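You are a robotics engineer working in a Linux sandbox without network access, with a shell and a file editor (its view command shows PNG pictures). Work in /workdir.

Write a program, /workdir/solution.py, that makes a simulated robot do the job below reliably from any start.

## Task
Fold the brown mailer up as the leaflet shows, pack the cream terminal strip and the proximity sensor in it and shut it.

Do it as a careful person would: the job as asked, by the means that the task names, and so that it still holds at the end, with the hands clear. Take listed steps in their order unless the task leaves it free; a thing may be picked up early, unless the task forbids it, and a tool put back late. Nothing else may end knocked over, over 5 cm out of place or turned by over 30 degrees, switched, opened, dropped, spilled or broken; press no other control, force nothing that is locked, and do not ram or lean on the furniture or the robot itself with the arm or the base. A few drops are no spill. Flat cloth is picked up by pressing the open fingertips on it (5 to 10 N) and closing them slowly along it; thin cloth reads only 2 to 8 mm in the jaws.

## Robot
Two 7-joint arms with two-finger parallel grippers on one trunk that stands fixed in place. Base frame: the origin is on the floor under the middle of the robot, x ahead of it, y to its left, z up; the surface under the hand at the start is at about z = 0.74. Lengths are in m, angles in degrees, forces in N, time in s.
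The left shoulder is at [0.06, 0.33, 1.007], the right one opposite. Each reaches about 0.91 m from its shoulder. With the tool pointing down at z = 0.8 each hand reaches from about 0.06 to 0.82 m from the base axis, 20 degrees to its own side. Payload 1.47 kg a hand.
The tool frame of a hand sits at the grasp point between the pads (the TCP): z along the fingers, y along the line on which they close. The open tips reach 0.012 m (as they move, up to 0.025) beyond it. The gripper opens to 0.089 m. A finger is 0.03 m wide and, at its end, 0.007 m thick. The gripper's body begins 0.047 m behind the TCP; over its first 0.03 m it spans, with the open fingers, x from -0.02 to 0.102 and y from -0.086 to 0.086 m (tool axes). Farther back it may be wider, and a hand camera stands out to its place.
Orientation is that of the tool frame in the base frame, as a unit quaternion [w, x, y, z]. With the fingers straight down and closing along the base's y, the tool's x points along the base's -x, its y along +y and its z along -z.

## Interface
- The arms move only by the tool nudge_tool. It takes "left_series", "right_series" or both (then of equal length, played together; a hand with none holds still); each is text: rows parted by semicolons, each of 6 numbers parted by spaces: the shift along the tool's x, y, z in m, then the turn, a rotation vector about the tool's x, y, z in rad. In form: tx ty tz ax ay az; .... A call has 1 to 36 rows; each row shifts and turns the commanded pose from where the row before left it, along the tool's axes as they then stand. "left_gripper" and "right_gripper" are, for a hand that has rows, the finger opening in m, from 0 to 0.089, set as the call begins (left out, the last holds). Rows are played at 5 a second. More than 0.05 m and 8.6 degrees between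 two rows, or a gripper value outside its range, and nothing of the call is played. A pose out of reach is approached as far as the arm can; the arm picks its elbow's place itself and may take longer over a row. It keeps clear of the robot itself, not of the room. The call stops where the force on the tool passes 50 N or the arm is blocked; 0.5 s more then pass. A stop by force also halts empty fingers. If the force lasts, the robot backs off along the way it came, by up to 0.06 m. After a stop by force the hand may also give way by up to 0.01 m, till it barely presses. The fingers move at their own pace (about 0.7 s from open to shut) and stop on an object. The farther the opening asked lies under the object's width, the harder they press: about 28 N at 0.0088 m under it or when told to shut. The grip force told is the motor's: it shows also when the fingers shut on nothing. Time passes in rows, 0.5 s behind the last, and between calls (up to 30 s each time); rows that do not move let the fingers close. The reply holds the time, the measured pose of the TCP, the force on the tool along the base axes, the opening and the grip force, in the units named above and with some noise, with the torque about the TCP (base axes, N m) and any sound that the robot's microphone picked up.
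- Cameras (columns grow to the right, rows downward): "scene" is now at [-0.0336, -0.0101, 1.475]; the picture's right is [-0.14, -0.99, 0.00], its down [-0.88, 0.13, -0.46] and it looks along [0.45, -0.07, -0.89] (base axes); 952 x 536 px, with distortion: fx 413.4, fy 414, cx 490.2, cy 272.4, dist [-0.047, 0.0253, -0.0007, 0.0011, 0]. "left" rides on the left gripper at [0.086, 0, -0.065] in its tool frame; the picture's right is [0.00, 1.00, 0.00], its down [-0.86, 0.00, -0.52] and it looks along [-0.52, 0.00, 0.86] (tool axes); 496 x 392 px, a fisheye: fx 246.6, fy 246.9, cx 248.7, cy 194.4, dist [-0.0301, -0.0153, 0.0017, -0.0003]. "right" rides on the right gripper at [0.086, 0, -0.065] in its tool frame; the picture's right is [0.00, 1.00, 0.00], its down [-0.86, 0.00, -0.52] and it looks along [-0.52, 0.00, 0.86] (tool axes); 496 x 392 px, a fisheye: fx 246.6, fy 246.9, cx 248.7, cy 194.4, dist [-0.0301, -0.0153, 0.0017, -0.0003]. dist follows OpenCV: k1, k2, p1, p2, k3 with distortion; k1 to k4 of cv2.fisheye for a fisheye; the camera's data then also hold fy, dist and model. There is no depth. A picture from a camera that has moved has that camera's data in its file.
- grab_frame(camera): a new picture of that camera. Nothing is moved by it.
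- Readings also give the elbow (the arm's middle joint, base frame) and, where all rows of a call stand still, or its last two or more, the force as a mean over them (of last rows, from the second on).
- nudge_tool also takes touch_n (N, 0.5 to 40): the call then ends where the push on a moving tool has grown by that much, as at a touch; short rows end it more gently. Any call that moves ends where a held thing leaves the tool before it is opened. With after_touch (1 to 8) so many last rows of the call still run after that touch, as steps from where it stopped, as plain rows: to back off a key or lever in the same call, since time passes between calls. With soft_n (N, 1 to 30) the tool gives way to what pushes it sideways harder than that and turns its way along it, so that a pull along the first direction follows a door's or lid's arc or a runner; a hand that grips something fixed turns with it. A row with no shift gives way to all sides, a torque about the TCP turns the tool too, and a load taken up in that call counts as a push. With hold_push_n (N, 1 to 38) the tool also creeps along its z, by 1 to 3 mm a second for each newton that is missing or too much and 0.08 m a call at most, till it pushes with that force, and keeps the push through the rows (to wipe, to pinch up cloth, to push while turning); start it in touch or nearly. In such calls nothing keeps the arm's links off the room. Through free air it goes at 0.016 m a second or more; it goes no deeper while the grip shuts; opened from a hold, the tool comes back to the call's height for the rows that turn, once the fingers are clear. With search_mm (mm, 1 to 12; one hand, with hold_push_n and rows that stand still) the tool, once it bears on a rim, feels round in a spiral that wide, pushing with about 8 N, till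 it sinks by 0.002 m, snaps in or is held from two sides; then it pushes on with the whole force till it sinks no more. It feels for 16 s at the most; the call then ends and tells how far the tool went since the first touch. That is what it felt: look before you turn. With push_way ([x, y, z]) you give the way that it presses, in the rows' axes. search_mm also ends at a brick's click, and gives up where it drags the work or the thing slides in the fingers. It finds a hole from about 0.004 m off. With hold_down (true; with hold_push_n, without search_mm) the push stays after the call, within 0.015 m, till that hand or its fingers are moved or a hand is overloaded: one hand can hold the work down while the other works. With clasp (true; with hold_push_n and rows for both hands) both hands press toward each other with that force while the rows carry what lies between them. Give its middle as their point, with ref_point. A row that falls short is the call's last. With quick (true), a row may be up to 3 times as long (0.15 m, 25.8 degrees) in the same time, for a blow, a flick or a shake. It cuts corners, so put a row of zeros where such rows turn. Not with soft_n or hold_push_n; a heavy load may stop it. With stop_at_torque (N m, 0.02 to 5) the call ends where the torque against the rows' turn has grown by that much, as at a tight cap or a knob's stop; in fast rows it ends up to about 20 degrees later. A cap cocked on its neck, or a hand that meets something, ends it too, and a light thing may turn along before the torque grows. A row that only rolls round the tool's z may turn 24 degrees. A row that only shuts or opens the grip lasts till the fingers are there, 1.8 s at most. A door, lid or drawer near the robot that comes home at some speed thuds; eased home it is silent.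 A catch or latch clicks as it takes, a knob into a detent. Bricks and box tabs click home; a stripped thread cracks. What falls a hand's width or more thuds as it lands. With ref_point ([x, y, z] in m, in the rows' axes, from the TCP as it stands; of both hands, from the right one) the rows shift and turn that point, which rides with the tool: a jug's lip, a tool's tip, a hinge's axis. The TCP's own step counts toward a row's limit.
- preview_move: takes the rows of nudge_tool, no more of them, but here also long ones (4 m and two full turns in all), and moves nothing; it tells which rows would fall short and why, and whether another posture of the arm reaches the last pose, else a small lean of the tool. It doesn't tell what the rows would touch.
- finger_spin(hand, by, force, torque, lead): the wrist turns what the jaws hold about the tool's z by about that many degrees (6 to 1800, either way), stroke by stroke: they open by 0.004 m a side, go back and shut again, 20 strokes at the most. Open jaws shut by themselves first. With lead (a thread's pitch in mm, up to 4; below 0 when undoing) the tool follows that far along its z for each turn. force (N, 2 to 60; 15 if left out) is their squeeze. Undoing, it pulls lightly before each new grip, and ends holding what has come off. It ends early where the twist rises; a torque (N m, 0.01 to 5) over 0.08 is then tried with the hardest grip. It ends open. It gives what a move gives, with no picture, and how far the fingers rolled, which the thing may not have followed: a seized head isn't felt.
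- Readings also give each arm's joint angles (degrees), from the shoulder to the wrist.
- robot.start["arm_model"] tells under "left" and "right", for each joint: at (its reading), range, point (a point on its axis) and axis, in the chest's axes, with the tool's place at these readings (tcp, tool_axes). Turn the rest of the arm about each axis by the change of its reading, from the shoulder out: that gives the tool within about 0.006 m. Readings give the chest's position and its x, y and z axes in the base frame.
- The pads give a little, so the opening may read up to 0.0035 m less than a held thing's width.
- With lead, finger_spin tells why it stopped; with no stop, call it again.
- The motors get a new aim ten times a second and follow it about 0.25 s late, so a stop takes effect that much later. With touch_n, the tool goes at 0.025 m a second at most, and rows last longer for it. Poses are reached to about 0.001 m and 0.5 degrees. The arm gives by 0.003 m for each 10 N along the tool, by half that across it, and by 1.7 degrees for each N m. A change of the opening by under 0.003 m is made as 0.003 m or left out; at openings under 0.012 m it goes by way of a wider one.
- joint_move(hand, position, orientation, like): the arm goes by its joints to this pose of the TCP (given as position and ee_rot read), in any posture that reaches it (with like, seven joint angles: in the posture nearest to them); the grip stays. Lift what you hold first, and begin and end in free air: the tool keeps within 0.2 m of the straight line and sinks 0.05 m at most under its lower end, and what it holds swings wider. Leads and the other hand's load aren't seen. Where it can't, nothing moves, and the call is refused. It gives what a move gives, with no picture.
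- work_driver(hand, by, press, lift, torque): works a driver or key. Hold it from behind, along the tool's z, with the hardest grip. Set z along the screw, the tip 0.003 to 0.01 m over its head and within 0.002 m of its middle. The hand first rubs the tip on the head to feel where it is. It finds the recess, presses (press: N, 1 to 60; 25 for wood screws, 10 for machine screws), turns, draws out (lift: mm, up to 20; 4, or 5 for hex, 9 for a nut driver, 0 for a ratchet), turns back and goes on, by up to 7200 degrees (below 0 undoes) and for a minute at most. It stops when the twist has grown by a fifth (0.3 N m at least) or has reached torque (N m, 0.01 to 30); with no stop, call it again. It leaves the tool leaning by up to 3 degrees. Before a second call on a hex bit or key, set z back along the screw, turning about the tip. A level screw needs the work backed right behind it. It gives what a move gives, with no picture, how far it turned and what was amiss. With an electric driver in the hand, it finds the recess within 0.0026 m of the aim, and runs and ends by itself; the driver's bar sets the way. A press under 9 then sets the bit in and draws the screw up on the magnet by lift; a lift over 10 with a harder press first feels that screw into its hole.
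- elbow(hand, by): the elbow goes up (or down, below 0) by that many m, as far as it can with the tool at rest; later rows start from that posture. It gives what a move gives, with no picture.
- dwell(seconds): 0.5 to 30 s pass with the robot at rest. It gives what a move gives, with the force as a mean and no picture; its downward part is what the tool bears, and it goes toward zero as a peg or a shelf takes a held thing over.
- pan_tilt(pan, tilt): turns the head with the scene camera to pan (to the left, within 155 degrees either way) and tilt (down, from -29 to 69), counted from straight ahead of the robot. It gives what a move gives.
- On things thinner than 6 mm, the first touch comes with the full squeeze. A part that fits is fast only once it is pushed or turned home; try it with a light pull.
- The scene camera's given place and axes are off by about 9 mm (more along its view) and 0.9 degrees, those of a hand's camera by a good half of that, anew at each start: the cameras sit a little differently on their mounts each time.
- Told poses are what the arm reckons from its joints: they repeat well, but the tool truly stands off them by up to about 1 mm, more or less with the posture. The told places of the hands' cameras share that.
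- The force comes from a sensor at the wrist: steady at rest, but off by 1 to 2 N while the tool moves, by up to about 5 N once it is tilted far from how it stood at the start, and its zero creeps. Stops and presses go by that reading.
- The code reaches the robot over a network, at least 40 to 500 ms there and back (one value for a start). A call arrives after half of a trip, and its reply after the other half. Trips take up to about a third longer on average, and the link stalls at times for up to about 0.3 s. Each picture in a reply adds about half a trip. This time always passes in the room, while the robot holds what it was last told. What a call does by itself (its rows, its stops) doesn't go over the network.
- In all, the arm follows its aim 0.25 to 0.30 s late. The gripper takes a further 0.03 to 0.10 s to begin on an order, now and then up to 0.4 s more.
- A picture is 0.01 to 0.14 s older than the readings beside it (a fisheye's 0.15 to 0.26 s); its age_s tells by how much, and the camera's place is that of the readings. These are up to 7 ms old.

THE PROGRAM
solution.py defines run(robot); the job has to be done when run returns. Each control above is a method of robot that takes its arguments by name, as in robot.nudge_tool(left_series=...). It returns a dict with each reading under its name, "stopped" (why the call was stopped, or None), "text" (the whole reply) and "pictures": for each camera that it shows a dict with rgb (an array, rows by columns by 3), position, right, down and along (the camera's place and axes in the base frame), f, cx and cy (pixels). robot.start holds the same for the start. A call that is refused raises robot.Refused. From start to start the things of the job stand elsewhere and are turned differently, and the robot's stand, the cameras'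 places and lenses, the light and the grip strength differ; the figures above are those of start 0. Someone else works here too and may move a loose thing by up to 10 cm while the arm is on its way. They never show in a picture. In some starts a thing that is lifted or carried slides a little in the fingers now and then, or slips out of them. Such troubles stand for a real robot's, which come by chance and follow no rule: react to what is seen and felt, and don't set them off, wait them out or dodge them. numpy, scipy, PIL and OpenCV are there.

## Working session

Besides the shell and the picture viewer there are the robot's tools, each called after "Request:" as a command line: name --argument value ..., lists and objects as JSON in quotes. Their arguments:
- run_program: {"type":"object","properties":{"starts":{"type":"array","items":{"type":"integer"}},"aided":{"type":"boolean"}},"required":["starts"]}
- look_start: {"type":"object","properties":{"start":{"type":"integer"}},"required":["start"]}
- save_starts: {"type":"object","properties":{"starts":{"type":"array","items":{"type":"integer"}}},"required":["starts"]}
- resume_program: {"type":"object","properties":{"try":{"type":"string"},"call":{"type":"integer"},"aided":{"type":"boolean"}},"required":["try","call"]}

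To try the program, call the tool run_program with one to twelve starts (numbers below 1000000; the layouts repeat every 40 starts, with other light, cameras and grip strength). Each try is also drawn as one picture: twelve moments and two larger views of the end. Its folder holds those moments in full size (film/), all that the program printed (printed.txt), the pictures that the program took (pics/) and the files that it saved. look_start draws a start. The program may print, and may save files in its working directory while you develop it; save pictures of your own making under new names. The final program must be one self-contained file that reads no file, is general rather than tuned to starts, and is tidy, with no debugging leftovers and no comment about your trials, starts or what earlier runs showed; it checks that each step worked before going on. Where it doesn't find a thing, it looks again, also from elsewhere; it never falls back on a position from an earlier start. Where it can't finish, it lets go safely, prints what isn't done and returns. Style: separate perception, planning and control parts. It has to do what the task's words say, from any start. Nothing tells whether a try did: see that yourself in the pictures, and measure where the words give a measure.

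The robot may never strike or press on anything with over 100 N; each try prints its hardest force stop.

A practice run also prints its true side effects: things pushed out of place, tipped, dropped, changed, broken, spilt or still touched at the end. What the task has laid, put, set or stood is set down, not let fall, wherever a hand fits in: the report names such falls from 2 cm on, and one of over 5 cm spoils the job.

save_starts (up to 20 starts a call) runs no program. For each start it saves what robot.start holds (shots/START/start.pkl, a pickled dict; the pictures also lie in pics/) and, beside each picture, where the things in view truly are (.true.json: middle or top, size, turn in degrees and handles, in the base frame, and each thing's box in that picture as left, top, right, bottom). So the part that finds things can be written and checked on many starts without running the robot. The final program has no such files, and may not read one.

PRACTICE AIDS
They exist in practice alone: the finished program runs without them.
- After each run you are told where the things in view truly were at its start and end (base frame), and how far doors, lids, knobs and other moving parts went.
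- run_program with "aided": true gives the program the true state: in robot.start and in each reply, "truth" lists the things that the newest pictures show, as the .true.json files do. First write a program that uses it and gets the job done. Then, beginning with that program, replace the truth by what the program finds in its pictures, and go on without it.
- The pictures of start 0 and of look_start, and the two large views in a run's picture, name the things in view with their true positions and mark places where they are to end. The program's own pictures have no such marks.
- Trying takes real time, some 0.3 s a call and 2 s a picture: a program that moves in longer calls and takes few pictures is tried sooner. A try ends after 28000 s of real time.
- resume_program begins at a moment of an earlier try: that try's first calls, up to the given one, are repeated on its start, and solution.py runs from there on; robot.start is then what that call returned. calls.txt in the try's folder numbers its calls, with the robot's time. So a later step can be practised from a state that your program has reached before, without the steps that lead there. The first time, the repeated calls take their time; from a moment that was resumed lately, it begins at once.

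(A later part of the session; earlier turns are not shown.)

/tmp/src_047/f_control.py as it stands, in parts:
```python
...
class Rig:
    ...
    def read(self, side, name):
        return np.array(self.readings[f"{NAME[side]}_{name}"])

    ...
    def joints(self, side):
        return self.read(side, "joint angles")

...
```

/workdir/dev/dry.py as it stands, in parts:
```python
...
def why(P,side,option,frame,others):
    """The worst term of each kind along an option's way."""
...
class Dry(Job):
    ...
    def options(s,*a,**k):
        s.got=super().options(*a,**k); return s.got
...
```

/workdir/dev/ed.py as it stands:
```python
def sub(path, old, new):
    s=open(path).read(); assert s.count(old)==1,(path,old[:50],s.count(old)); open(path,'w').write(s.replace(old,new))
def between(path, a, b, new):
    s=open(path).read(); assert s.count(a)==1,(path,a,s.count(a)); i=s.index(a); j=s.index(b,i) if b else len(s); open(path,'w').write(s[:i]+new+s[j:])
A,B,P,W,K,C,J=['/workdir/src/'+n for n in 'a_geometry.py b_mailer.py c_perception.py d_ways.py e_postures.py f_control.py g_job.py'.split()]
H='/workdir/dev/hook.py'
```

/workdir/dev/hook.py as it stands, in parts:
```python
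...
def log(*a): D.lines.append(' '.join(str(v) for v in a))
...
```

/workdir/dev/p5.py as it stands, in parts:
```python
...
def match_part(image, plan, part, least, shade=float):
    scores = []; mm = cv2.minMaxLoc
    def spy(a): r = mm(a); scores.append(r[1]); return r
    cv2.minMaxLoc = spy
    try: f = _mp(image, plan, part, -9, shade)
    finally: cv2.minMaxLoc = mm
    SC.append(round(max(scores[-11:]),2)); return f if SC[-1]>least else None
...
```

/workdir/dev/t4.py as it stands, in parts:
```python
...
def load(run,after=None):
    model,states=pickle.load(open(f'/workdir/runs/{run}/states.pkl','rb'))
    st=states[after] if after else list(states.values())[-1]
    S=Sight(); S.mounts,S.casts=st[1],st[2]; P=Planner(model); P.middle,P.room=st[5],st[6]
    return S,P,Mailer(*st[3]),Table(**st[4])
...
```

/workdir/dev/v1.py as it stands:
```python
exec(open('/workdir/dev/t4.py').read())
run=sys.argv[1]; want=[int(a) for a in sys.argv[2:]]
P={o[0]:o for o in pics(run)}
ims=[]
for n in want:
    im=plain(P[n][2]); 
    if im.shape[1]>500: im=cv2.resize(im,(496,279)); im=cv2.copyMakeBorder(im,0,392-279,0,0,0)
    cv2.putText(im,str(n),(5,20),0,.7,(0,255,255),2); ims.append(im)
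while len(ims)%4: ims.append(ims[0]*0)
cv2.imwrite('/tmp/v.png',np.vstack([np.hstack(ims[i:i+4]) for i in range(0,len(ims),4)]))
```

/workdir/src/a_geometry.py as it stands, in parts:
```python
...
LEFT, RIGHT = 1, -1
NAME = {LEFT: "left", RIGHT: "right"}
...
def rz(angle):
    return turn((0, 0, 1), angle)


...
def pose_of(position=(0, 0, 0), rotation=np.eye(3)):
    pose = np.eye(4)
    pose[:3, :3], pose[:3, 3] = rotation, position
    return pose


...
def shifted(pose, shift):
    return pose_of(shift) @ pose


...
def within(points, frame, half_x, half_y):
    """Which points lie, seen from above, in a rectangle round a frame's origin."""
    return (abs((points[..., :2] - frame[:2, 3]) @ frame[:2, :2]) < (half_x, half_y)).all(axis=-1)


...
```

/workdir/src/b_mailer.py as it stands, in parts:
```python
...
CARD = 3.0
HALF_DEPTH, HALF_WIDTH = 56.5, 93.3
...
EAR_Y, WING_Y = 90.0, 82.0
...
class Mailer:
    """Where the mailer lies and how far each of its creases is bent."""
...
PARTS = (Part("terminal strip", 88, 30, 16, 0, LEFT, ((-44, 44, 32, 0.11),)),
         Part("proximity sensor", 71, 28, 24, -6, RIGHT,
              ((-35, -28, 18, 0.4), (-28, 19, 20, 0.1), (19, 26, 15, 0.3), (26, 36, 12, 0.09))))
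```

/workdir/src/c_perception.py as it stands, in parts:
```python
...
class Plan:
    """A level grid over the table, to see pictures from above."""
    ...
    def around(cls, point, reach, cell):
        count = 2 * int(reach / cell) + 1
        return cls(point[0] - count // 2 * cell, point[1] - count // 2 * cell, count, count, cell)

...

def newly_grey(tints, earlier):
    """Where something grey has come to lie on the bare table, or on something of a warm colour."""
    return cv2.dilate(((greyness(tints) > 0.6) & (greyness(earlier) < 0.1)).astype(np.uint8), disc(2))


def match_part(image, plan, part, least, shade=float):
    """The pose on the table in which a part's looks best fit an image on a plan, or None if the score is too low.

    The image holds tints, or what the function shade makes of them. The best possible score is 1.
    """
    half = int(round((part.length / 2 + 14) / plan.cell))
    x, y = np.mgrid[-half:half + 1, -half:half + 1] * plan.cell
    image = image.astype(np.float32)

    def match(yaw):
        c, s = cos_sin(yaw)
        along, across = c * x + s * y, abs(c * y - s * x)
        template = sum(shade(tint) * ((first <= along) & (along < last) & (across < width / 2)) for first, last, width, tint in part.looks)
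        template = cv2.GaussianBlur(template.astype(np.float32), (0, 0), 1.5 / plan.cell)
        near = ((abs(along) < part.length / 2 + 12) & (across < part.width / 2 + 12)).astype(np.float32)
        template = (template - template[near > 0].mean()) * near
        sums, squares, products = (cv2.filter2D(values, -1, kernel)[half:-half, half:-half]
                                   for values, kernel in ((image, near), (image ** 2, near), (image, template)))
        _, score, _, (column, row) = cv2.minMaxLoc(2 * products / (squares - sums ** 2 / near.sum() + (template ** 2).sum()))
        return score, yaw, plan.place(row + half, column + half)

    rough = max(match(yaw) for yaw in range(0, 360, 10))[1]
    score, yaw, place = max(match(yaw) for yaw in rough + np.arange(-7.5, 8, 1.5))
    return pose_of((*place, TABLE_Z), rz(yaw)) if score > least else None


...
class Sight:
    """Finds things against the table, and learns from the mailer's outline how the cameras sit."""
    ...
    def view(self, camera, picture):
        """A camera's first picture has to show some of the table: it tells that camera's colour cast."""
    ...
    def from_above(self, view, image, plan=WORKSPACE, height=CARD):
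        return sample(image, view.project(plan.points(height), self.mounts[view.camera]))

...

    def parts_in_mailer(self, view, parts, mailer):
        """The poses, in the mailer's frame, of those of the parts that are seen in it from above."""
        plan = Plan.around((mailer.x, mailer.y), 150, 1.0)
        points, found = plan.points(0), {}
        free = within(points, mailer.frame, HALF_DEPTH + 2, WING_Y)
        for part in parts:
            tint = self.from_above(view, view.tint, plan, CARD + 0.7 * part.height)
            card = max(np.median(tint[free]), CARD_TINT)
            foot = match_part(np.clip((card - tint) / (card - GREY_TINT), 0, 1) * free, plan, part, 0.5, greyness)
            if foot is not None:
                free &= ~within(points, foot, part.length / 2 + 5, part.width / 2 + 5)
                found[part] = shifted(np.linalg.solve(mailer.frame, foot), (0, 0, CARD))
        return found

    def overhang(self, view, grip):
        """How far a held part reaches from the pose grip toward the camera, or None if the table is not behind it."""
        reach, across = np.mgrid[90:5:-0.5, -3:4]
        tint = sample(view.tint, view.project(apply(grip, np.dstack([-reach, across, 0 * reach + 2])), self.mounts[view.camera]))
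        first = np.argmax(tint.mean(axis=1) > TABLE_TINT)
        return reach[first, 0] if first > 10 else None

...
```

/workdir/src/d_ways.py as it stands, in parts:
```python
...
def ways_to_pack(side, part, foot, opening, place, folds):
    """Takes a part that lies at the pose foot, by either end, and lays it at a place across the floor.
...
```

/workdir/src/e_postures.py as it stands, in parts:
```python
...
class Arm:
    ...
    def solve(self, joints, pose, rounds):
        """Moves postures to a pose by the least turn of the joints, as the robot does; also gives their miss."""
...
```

```bash
cd /workdir; cat > /tmp/e.py <<'E'
exec(open('/workdir/dev/ed.py').read())
sub(P,'''def newly_grey(''','''def detail(image):
    """An image without its smooth shading."""
    return image - cv2.GaussianBlur(image, (0, 0), 7)


def newly_grey(''')
sub(P,'''def match_part(image, plan, part, least, shade=float):
    """The pose on the table in which a part's looks best fit an image on a plan, or None if the score is too low.

    The image holds tints, or what the function shade makes of them. The best possible score is 1.
''','''def match_part(image, plan, part, least, seen=np.asarray, ground=0.0):
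    """The pose in which a part, on a ground of that tint, best fits an image on a plan; None if the score is too low.

    The image holds tints, or what the function seen makes of them. The best possible score is 1.
''')
sub(P,'''        template = sum(shade(tint) * ((first <= along) & (along < last) & (across < width / 2)) for first, last, width, tint in part.looks)
        template = cv2.GaussianBlur(template.astype(np.float32), (0, 0), 1.5 / plan.cell)
''','''        tints = np.full(x.shape, ground, np.float32)
        for first, last, width, tint in part.looks:
            tints[(first <= along) & (along < last) & (across < width / 2)] = tint
        template = cv2.GaussianBlur(seen(tints), (0, 0), 1.5 / plan.cell)
''')
between(P,'    def parts_in_mailer','    def overhang','''    def parts_in_mailer(self, view, parts, mailer):
        """The poses, in the mailer's frame, of those of the parts that are seen in it from above.

        Card in the shade is as grey as they are, so the tints are first put right for the light.
        """
        plan = Plan.around((mailer.x, mailer.y), 150, 1.0)
        points, found = plan.points(0), {}
        free = within(points, mailer.frame, HALF_DEPTH + 1, WING_Y)
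        tints = cv2.GaussianBlur(np.minimum(view.tint, 0.45) - 0.15 * np.log(view.rgb.sum(axis=2) + 12), (0, 0), 0.7)
        for part in parts:
            image = detail(self.from_above(view, tints, plan, CARD + 0.7 * part.height)) * free
            foot = match_part(image, plan, part, 0.5, detail, 0.21)
            if foot is not None:
                free &= ~within(points, foot, part.length / 2 + 5, part.width / 2 + 5)
                found[part] = shifted(np.linalg.solve(mailer.frame, foot), (0, 0, CARD))
        return found

''')
sub(H,"def match_part(image, plan, part, least, shade=float):","def match_part(image, plan, part, least, shade=np.asarray, ground=0.0):")
sub(H,"f = _mp(image, plan, part, -9, shade)","f = _mp(image, plan, part, -9, shade, ground)")
E
python3 /tmp/e.py; cat > dev/p6.py <<'E'
exec(open('/workdir/dev/t4.py').read())
data=pickle.load(open('/tmp/inside.pkl','rb'))
_mp=match_part
def match_part(image, plan, part, least, *a):
    scores = []; mm = cv2.minMaxLoc
    def spy(a): r = mm(a); scores.append(r[1]); return r
    cv2.minMaxLoc = spy
    try: f = _mp(image, plan, part, -9, *a)
    finally: cv2.minMaxLoc = mm
    sc=max(scores[-11:]); pl=f[:2,3]; yaw=np.degrees(np.arctan2(f[1,0],f[0,0]))
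    t=[t for n,t in T.items() if n.endswith(part.name)][0]; c=1000*np.array(t['centre']); inside=within(c,m.frame,56,90)
    out.append('%s %.2f %s'%('IN ' if inside else 'out',sc,'err %5.1f %5.1f %5.1f'%(pl[0]-c[0],pl[1]-c[1],(yaw-t['yaw']+90)%180-90) if inside else ' '*21))
    return f if sc>least else None
for run,call,mounts,casts,cam,pic,m,T in data:
    S=Sight(); S.mounts,S.casts=mounts,casts; v=S.view(cam,pic); m=Mailer(*m); out=[]
    S.parts_in_mailer(v,PARTS,m); print(run,call,*out)
E
python3 dev/p6.py
```

```text
048_start16 255 IN  0.85 err  -0.0  -1.2   0.0 out 0.20                      
048_start16 280 IN  0.84 err  -0.4  -0.3   0.0 out 0.24                      
048_start16 309 IN  0.78 err  -0.4   0.8   0.0 out 0.22                      
048_start16 326 IN  0.77 err  -0.3   1.1   0.0 out 0.18                      
048_start16 342 IN  0.85 err  -1.3  -0.0   0.0 out 0.21                      
048_start16 358 IN  0.85 err  -1.3  -0.2   0.0 out 0.22                      
048_start16 374 IN  0.84 err  -1.3  -0.6   0.0 out 0.23                      
048_start16 392 IN  0.86 err  -1.3  -0.7   0.0 out 0.26                      
048_start41 265 IN  0.82 err   0.1  -0.9   0.0 out 0.19                      
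048_start41 293 IN  0.75 err   0.1   3.1   0.0 IN  0.71 err  -1.9   2.1   1.0
048_start42 252 out 0.27                       out 0.22                      
048_start42 269 out 0.28                       out 0.21                      
048_start42 286 out 0.30                       out 0.25                      
048_start42 303 out 0.26                       out 0.22                      
048_start42 320 out 0.28                       out 0.23                      
048_start42 337 out 0.29                       out 0.21                      
048_start6 290 IN  0.82 err   1.4  -0.5  -0.0 out 0.25                      
048_start6 318 IN  0.74 err   0.4   0.6  -0.0 IN  0.70 err  -1.6   0.6   0.0
048_start8 255 IN  0.81 err   0.4  -1.1   0.5 out 0.24                      
048_start8 272 IN  0.77 err   0.4   0.8   0.5 out 0.16                      
048_start8 299 IN  0.77 err   0.6   1.7   0.5 IN  0.71 err  -1.4   0.7   0.5
```

```bash
cd /workdir; python3 dev/v1.py 048_start16 243 268 297 290; sed -n 256,345p runs/048_start16/log.txt | dev/c 200
```

```text
 PART terminal strip float score 0.93 at 629 362 -136 err(2.0 1.5 -0.5) local [118.1 373.5]
237 600s lay_in l p[116.7 374. 123.4] o58.0 f[1.6 0.7 0.3] T(489 -3 z0 y-3.0 t0) 
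238 606s lay_in l p[117.3 375. 8.8] o58.0 f[1.7 0.5 0.1] T(489 -3 z0 y-3.0 t0) 
239 607s lay_in l p[117.8 375.4 5.1] o29.9 f[1.6 0.5 0. ] T(489 -3 z0 y-3.0 t0) 
240 612s carry l p[-14.4 251.4 92.1] o29.9 f[1.8 1.1 0.2] T(489 -3 z0 y-3.0 t0) strip(485 249 z95 y-3 t0) 
241 FIND 488.9 -3.3 -3.4 moved 0.1 err(-0.1 -0.3 -0.4) ag 1.00 cpu 0.3 lid=2 T(489 -3 z0 y-3.0 t0)
242 614s look l dwel p[-14.7 251.2 91.9] o29.9 f[1.6 0.7 0. ] T(489 -3 z0 y-3.0 t0) 
 OVERHANG None [-4.3 0.4 8.6]
244 618s carry l p[ 3.6 25.7 91.8] o29.9 f[ 1.9 0.7 -0.3] T(489 -3 z0 y-3.0 t0) strip(490 22 z95 y-3 t0) 
245 626s lay_in/lower l p[ 3.5 25. 8.1] o29.9 f[1.6 0.3 0.5] T(489 -3 z0 y-3.0 t0) strip(490 22 z11 y-3 t0) STOP r 36
246 627s release l p[ 3.4 25. 8.8] o38.7 f[1.5 0.4 0.3] T(489 -3 z0 y-3.0 t0) 
247 630s lay_in/leave l p[ -9.5 22.5 119.3] o38.7 f[1.3 0.6 0. ] T(489 -3 z0 y-3.0 t0) 
248 632s withdraw l p[-10.2 22.4 246.9] o38.7 f[1.7 0.4 0.1] T(489 -3 z0 y-3.0 t0) 
249 635s go_home l p[-72. 387.1 299. ] o38.7 f[1.5 0.5 0.3] T(489 -3 z0 y-3.0 t0) 
250 FIND 489.0 -3.2 -3.4 moved 0.1 err(-0.0 -0.2 -0.4) ag 1.00 cpu 0.3 lid=2 T(489 -3 z0 y-3.0 t0)
 PLAN left way 0 cost 0.5 [ 34. -30. -34. 124. -17. 82. 93.] cpu 0.1
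251 640s swing l join p[-102.2 387.6 295.7] o38.7 f[1.7 0.6 0.1] T(489 -3 z0 y-3.0 t0) 
252 642s set_out l p[-101.3 387.7 307.3] o87.6 f[1.6 0.7 0. ] T(489 -3 z0 y-3.0 t0) 
253 646s look_inside/view l p[-10.3 -54.6 256.5] o87.6 f[ 1.7 0.2 -0.1] T(489 -3 z0 y-3.0 t0) 
254 647s look l dwel p[-10.4 -54.6 256.4] o87.6 f[1.6 0.4 0.1] T(489 -3 z0 y-3.0 t0) 
 PART terminal strip greyness score 0.77 at 480 21 180 err(-10.0 -1.2 3.0) local [-10.4 23.4]
256 652s go_home l p[-100.8 387.7 304.7] o87.6 f[1.5 0.2 0.3] T(489 -3 z0 y-3.0 t0) 
257 FIND 488.9 -3.3 -3.4 moved 0.1 err(-0.1 -0.3 -0.4) ag 1.00 cpu 0.3 lid=2 T(489 -3 z0 y-3.0 t0)
 PLAN left way 0 cost 0.9 [ 103. -93. -40. 124. -71. 125. -129.] cpu 0.2
 PLAN left way 0 cost 1.0 [ 103. -93. -40. 124. -71. 125. -129.] cpu 0.2
 PLAN right way 0 cost 90.7 [-73. -46. 44. 130. 38. 78. 138.] cpu 0.2
 PLAN right way 0 cost 90.9 [-73. -46. 44. 130. 38. 78. 138.] cpu 0.2
 PLAN left way 0 cost 0.9 [ 103. -93. -40. 124. -71. 125. -129.] cpu 0.2
258 656s swing l join p[-86.5 389.1 306.4] o87.6 f[ 1.3 0.3 -0.1] T(489 -3 z0 y-3.0 t0) 
259 659s swing l join p[-74. 388.5 307.4] o87.6 f[1.5 0.6 0.1] T(489 -3 z0 y-3.0 t0) 
260 661s set_out l p[-71.7 388.6 296.4] o40.3 f[1.4 0.5 0.2] T(489 -3 z0 y-3.0 t0) 
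261 665s reach_for/hover l p[-11.6 25. 122.5] o40.3 f[1.5 0.7 0.3] T(489 -3 z0 y-3.0 t0) 
262 666s lay_in l p[-11.5 25.1 122.8] o40.3 f[1.4 0.6 0.1] T(489 -3 z0 y-3.0 t0) 
263 671s lay_in l p[-10.7 25.5 7.8] o40.3 f[1.6 0.6 0.4] T(489 -3 z0 y-3.0 t0) 
264 673s lay_in l p[-10.4 25.7 7.1] o29.9 f[1.6 0.6 0.8] T(489 -3 z0 y-3.0 t0) 
265 680s carry l p[-14.1 252.7 91.8] o29.9 f[ 1.5 0.6 -0.3] T(489 -3 z0 y-3.0 t0) strip(499 249 z96 y-3 t1) 
266 FIND 488.8 -3.3 -3.4 moved 0.1 err(-0.2 -0.3 -0.4) ag 1.00 cpu 0.3 lid=2 T(489 -3 z0 y-3.0 t0)
267 681s look l dwel p[-14.2 252.6 91.7] o29.9 f[ 1.6 0.4 -0.3] T(489 -3 z0 y-3.0 t0) 
 OVERHANG None [ 9.4 -0.1 9.8]
269 685s carry l p[ 3.3 25. 90.6] o29.9 f[ 1.7 0.4 -0.1] T(490 -3 z0 y-3.0 t0) strip(503 21 z95 y-3 t0) 
270 693s lay_in/lower l p[ 2.9 24.3 6.7] o29.9 f[1.5 0.7 0.4] T(491 -3 z0 y-3.0 t0) strip(503 20 z11 y-3 t0) STOP r 36
271 695s release l p[ 2.7 24.3 7.4] o38.7 f[1.5 0.7 0.2] T(491 -3 z0 y-3.0 t0) 
272 697s lay_in/leave l p[-10.3 23. 119.7] o38.7 f[1.7 0.6 0.2] T(491 -3 z0 y-3.0 t0) 
273 699s withdraw l p[-10.5 22.9 246.3] o38.7 f[ 2. 0.9 -0.1] T(491 -3 z0 y-3.0 t0) 
274 703s go_home l p[-73.3 387.1 296.6] o38.7 f[1.6 0.5 0.1] T(491 -3 z0 y-3.0 t0) 
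275 FIND 490.6 -3.3 -3.5 moved 2.1 err(-0.4 -0.3 -0.5) ag 1.00 cpu 0.3 lid=2 T(491 -3 z0 y-3.0 t0)
 PLAN left way 0 cost 0.5 [ 34. -30. -34. 124. -17. 82. 93.] cpu 0.1
276 710s swing l join p[-105. 387.9 296. ] o38.7 f[1.3 0.6 0.2] T(491 -3 z0 y-3.0 t0) 
277 711s set_out l p[-105. 387.8 307.5] o88.4 f[1.3 0.3 0.2] T(491 -3 z0 y-3.0 t0) 
278 715s look_inside/view l p[ -8.4 -54.6 255.4] o88.4 f[1.7 0.6 0.3] T(491 -3 z0 y-3.0 t0) 
279 716s look l dwel p[ -8.5 -54.7 255.4] o88.4 f[1.7 0.5 0.3] T(491 -3 z0 y-3.0 t0) 
 PART terminal strip greyness score 0.89 at 503 19 177 err(-0.4 -1.3 0.0) local [10.6 22.7]
281 721s go_home l p[-106.5 385.8 308.2] o88.4 f[1.4 0.6 0.4] T(491 -3 z0 y-3.0 t0) 
282 FIND 490.7 -3.3 -3.5 moved 0.1 err(-0.3 -0.3 -0.5) ag 1.00 cpu 0.3 lid=2 T(491 -3 z0 y-3.0 t0)
 PART proximity sensor float score 0.83 at 622 -270 -69 err(-1.5 1.0 2.5) local [ 148. -258.1]
 PLAN left way 1 cost 388.9 [ 13. -24. -15. 124. -17. 84. -67.] cpu 0.5
 PLAN left way 1 cost 388.6 [ 13. -24. -15. 124. -17. 84. -67.] cpu 0.4
 PLAN right way 0 cost 161.3 [ -85. -56. 51. 127. 36. 84. -158.] cpu 0.3
 PLAN right way 0 cost 22.3 [ -85. -56. 51. 127. 36. 84. -158.] cpu 0.3
 PLAN right way 0 cost 22.3 [ -85. -56. 51. 127. 36. 84. -158.] cpu 0.3
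284 726s swing r join p[ -4.8 -401.7 307.8] o0.0 f[ 0.6 -0.2 -0.7] T(491 -3 z0 y-3.0 t0) 
285 733s swing r join p[ -18. -403.5 303.8] o0.0 f[ 0.8 -0.1 -0.3] T(491 -3 z0 y-3.0 t0) 
286 734s swing r join p[ -44. -418. 295.8] o0.0 f[ 0.3 0.3 -0.3] T(491 -3 z0 y-3.0 t0) 
287 736s set_out r p[ -44.3 -417.5 298.3] o55.9 f[ 0.4 0.1 -0.5] T(491 -3 z0 y-3.0 t0) 
288 739s reach_for/hover r p[ 144.9 -252.6 122.3] o55.9 f[-0.1 0.1 -0.3] T(491 -3 z0 y-3.0 t0) 
289 740s look r dwel p[ 144.8 -252.4 122.7] o55.9 f[ 0.4 0.1 -0.6] T(491 -3 z0 y-3.0 t0) 
 PART proximity sensor float score 0.86 at 624 -271 -71 err(-0.5 0.0 -0.5) local [ 149.1 -259. ]
291 742s lay_in r p[ 145.7 -253.2 122.9] o55.9 f[ 0.2 0.1 -0.2] T(491 -3 z0 y-3.0 t0) 
292 747s lay_in r p[ 146.5 -254.5 7.4] o55.9 f[ 0.3 0. -0.4] T(491 -3 z0 y-3.0 t0) 
293 748s lay_in r p[ 146.6 -254.8 4.2] o27.6 f[0.1 0. 0.2] T(491 -3 z0 y-3.0 t0) 
294 754s carry r p[ -15.8 -251.3 91.7] o27.6 f[ 0.1 0.1 -0.8] T(491 -3 z0 y-3.0 t0) sensor(454 -253 z100 y176 t0) 
295 FIND 490.7 -3.6 -3.4 moved 0.7 err(-0.3 -0.6 -0.4) ag 1.00 cpu 0.3 lid=2 T(491 -3 z0 y-3.0 t0)
296 756s look r dwel p[ -16.3 -250.9 91.7] o27.6 f[ 0.2 0.2 -0.7] T(491 -3 z0 y-3.0 t0) 
 OVERHANG 47.0 [ 4.8 0.2 13.7]
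298 758s carry r p[ -15. -196. 91.9] o27.6 f[ 0.3 0.1 -0.8] T(491 -3 z0 y-3.0 t0) sensor(459 -198 z100 y176 t0) 
299 766s lay_in/put aside r p[ -15.7 -196.4 6.1] o27.6 f[ 0.4 0.1 -0.7] T(491 -3 z0 y-3.0 t0) sensor(458 -199 z14 y176 t0) 
300 767s lay_in/put aside r p[ -15.5 -196. 4.3] o27.6 f[0.1 0. 0. ] T(491 -3 z0 y-3.0 t0) STOP r 2
301 768s release r p[ -15.4 -195.9 4.9] o36.4 f[ 0.1 0. -0.3] T(491 -3 z0 y-3.0 t0) 
302 772s withdraw r p[ -15.1 -197. 246.3] o36.4 f[ 0.2 0.4 -0.1] T(491 -3 z0 y-3.0 t0) 
303 773s go_home r p[ -89.5 -391. 295. ] o36.4 f[ 0.4 0.3 -0.1] T(491 -3 z0 y-3.0 t0) 
304 FIND 490.6 -3.2 -3.5 moved 0.8 err(-0.4 -0.2 -0.5) ag 1.00 cpu 0.3 lid=2 T(491 -3 z0 y-3.0 t0)
 PLAN right way 0 cost 0.4 [-97. -60. 52. 121. 44. 102. 40.] cpu 0.1
305 776s swing r join p[ -56.1 -391.4 295.3] o36.4 f[ 0.5 0.1 -0.4] T(491 -3 z0 y-3.0 t0) 
306 778s set_out r p[ -56.1 -391.4 307. ] o87.9 f[ 0.6 0.1 -0.3] T(491 -3 z0 y-3.0 t0) 
307 782s look_inside/view r p[-10.8 54.8 255.4] o87.9 f[ 0.4 0.4 -0.4] T(491 -3 z0 y-3.0 t0) 
308 783s look r dwel p[-10.8 54.8 255.3] o87.9 f[ 0.3 0.2 -0.5] T(491 -3 z0 y-3.0 t0) 
 PART terminal strip greyness score 0.87 at 503 20 176 err(-0.4 -0.2 -1.5) local [10.6 23.7]
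 PART proximity sensor greyness score 0.75 at 517 -78 180 err(58.6 119.8 3.0) local [ 30.6 -73.3]
310 788s go_home r p[ -57.4 -389.2 308.1] o87.9 f[ 0.3 0.2 -0.4] T(491 -3 z0 y-3.0 t0) 
311 FIND 490.6 -3.2 -3.5 moved 0.0 err(-0.4 -0.2 -0.5) ag 1.00 cpu 0.3 lid=2 T(491 -3 z0 y-3.0 t0)
```

View /tmp/v.png

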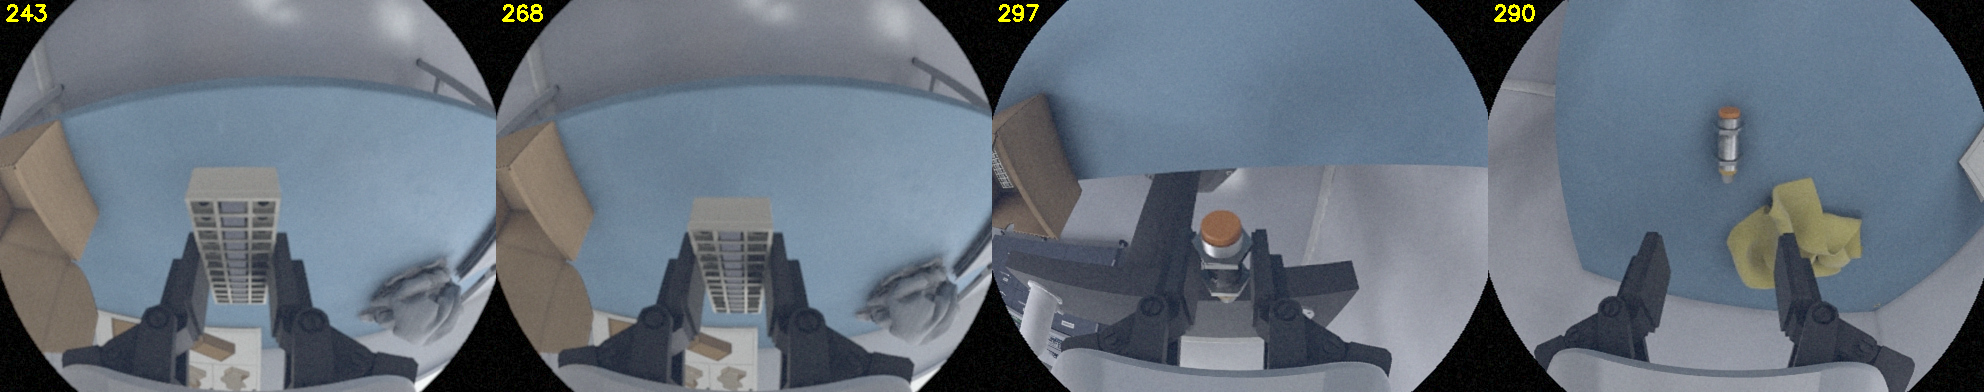

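```bash
cd /workdir; cat > /tmp/e.py <<'E'
exec(open('/workdir/dev/ed.py').read())
sub(P,"np.mgrid[90:5:-0.5, -3:4]","np.mgrid[70:5:-0.5, -3:4]")
sub(P,"if first > 10 else None","if first > 4 else None")
E
python3 /tmp/e.py; cat dev/k1.py; cat > /tmp/k2.py <<'E'
exec(open('/workdir/dev/dry.py').read())
exec('def load'+open('/workdir/dev/t4.py').read().split('def load')[1])
S,P,m,T=load('048_start16'); print(P.room,P.middle,T.edge,m.x,m.y)
J=pickle.load(open('/workdir/runs/048_start16/joints.pkl','rb'))
q={s:np.array([j for n,sd,j in J if sd==s and n<283][-1]) for s in NAME}; print(q)
foot=pose_of((622,-270,740),rz(-69)); part=PARTS[1]
for place in (-23,None):
    ways=ways_to_pack(RIGHT,part,np.linalg.solve(m.frame,foot),56,place,m.folds); print(len(ways))
    for w in ways:
        o=P.options(RIGHT,[w],m.frame,q[RIGHT],{None:q[LEFT]})
        for x in o[:2]: print(place,w['take'][-1][:2,0],'%.1f'%x.cost,x.at_home.round(),why(P,RIGHT,x,m.frame,{None:q[LEFT]}))
E
python3 /tmp/k2.py
```

```text
exec(open('/workdir/dev/dry.py').read())
rng=np.random.default_rng(int(sys.argv[1])); bad=0; N=60; costs=[]
for i in range(N):
    place=(rng.uniform(410,500),rng.uniform(-100,30),rng.choice([-6,0,6]))
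    j=Dry(6,place); j.mailer=j.mailer.folded({'front':89,'back':90,**{f'{n} {k}':v for n in('left','right') for k,v in(('outer',90),('top',85),('inner',94),('front ear',90),('back ear',90))}})
    part=PARTS[i%2]
    while True:
        foot=pose_of((rng.uniform(290,690),part.side*rng.uniform(100,540),740),rz(rng.uniform(-180,180))); l=np.linalg.solve(j.mailer.frame,foot)
        if abs(l[1,3])>170: break
    res={}
    for side,pl in product(NAME,(23*part.side,None)):
        ways=ways_to_pack(side,part,l,58,pl,j.mailer.folds); o=j.options(side,ways,j.mailer.frame); res[side,pl]=(least_cost(o)+8*(pl is None),len(ways),o)
    side=min(res,key=lambda s:res[s][0]); costs.append(res[side][0])
    if res[side][0]>6:
        o=res[side][2][0]; print(np.round(place),foot[:2,3].round(),round(np.degrees(np.arctan2(foot[1,0],foot[0,0]))),'local',l[:2,3].round(),'cost %.0f'%res[side][0],'ways',res[side][1],side,why(j.planner,side[0],o,j.mailer.frame,{None:j.rig.joints(-side[0])}))
print(np.percentile(costs,(50,80,90,100)))
for side in NAME:
  for f in (ways_to_look_inside,ways_to_look_at_lid,ways_to_press_lid,lambda s:ways_to_lower_lid(s,50)): print('%.1f'%least_cost(j.options(side,f(side),j.mailer.frame)),end=' ')
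(np.float64(-668.0), np.float64(756.0)) 0 420.0 488.87533523102576 -3.3423715122655024
{1: array([ 31., -29., -31., 124., -15.,  82.,  92.]), -1: array([ -82.,   47.,  117.,  110.,  126.,  -80., -135.])}
2
-23 [-0.4  0.9] 169.5 [ -85.  -56.   51.  127.   36.   84. -157.] limit 6@bring miss 134@bring wrist 1@put aside
-23 [-0.4  0.9] 187.2 [ -57.  -36.   38.  129.   13.   73. -137.] miss 12@hover
-23 [ 0.4 -0.9] 283.7 [-58. -27.  35. 121.  23.  91.  41.] limit 6@bring miss 102@carry body 4@leave
-23 [ 0.4 -0.9] 308.0 [-103.  -57.   53.  117.   46.  113.   14.] body 8@carry limit 6@leave miss 6@leave
2
None [-0.4  0.9] 28.8 [ -85.  -56.   51.  127.   36.   84. -157.] 
None [-0.4  0.9] 186.7 [ -57.  -36.   38.  129.   13.   73. -137.] miss 12@hover
None [ 0.4 -0.9] 98.4 [-13. -21.   0. 122.  10.  86.  55.] 
None [ 0.4 -0.9] 123.2 [ -7. -21.  -5. 122.   8.  86.  56.] 
```

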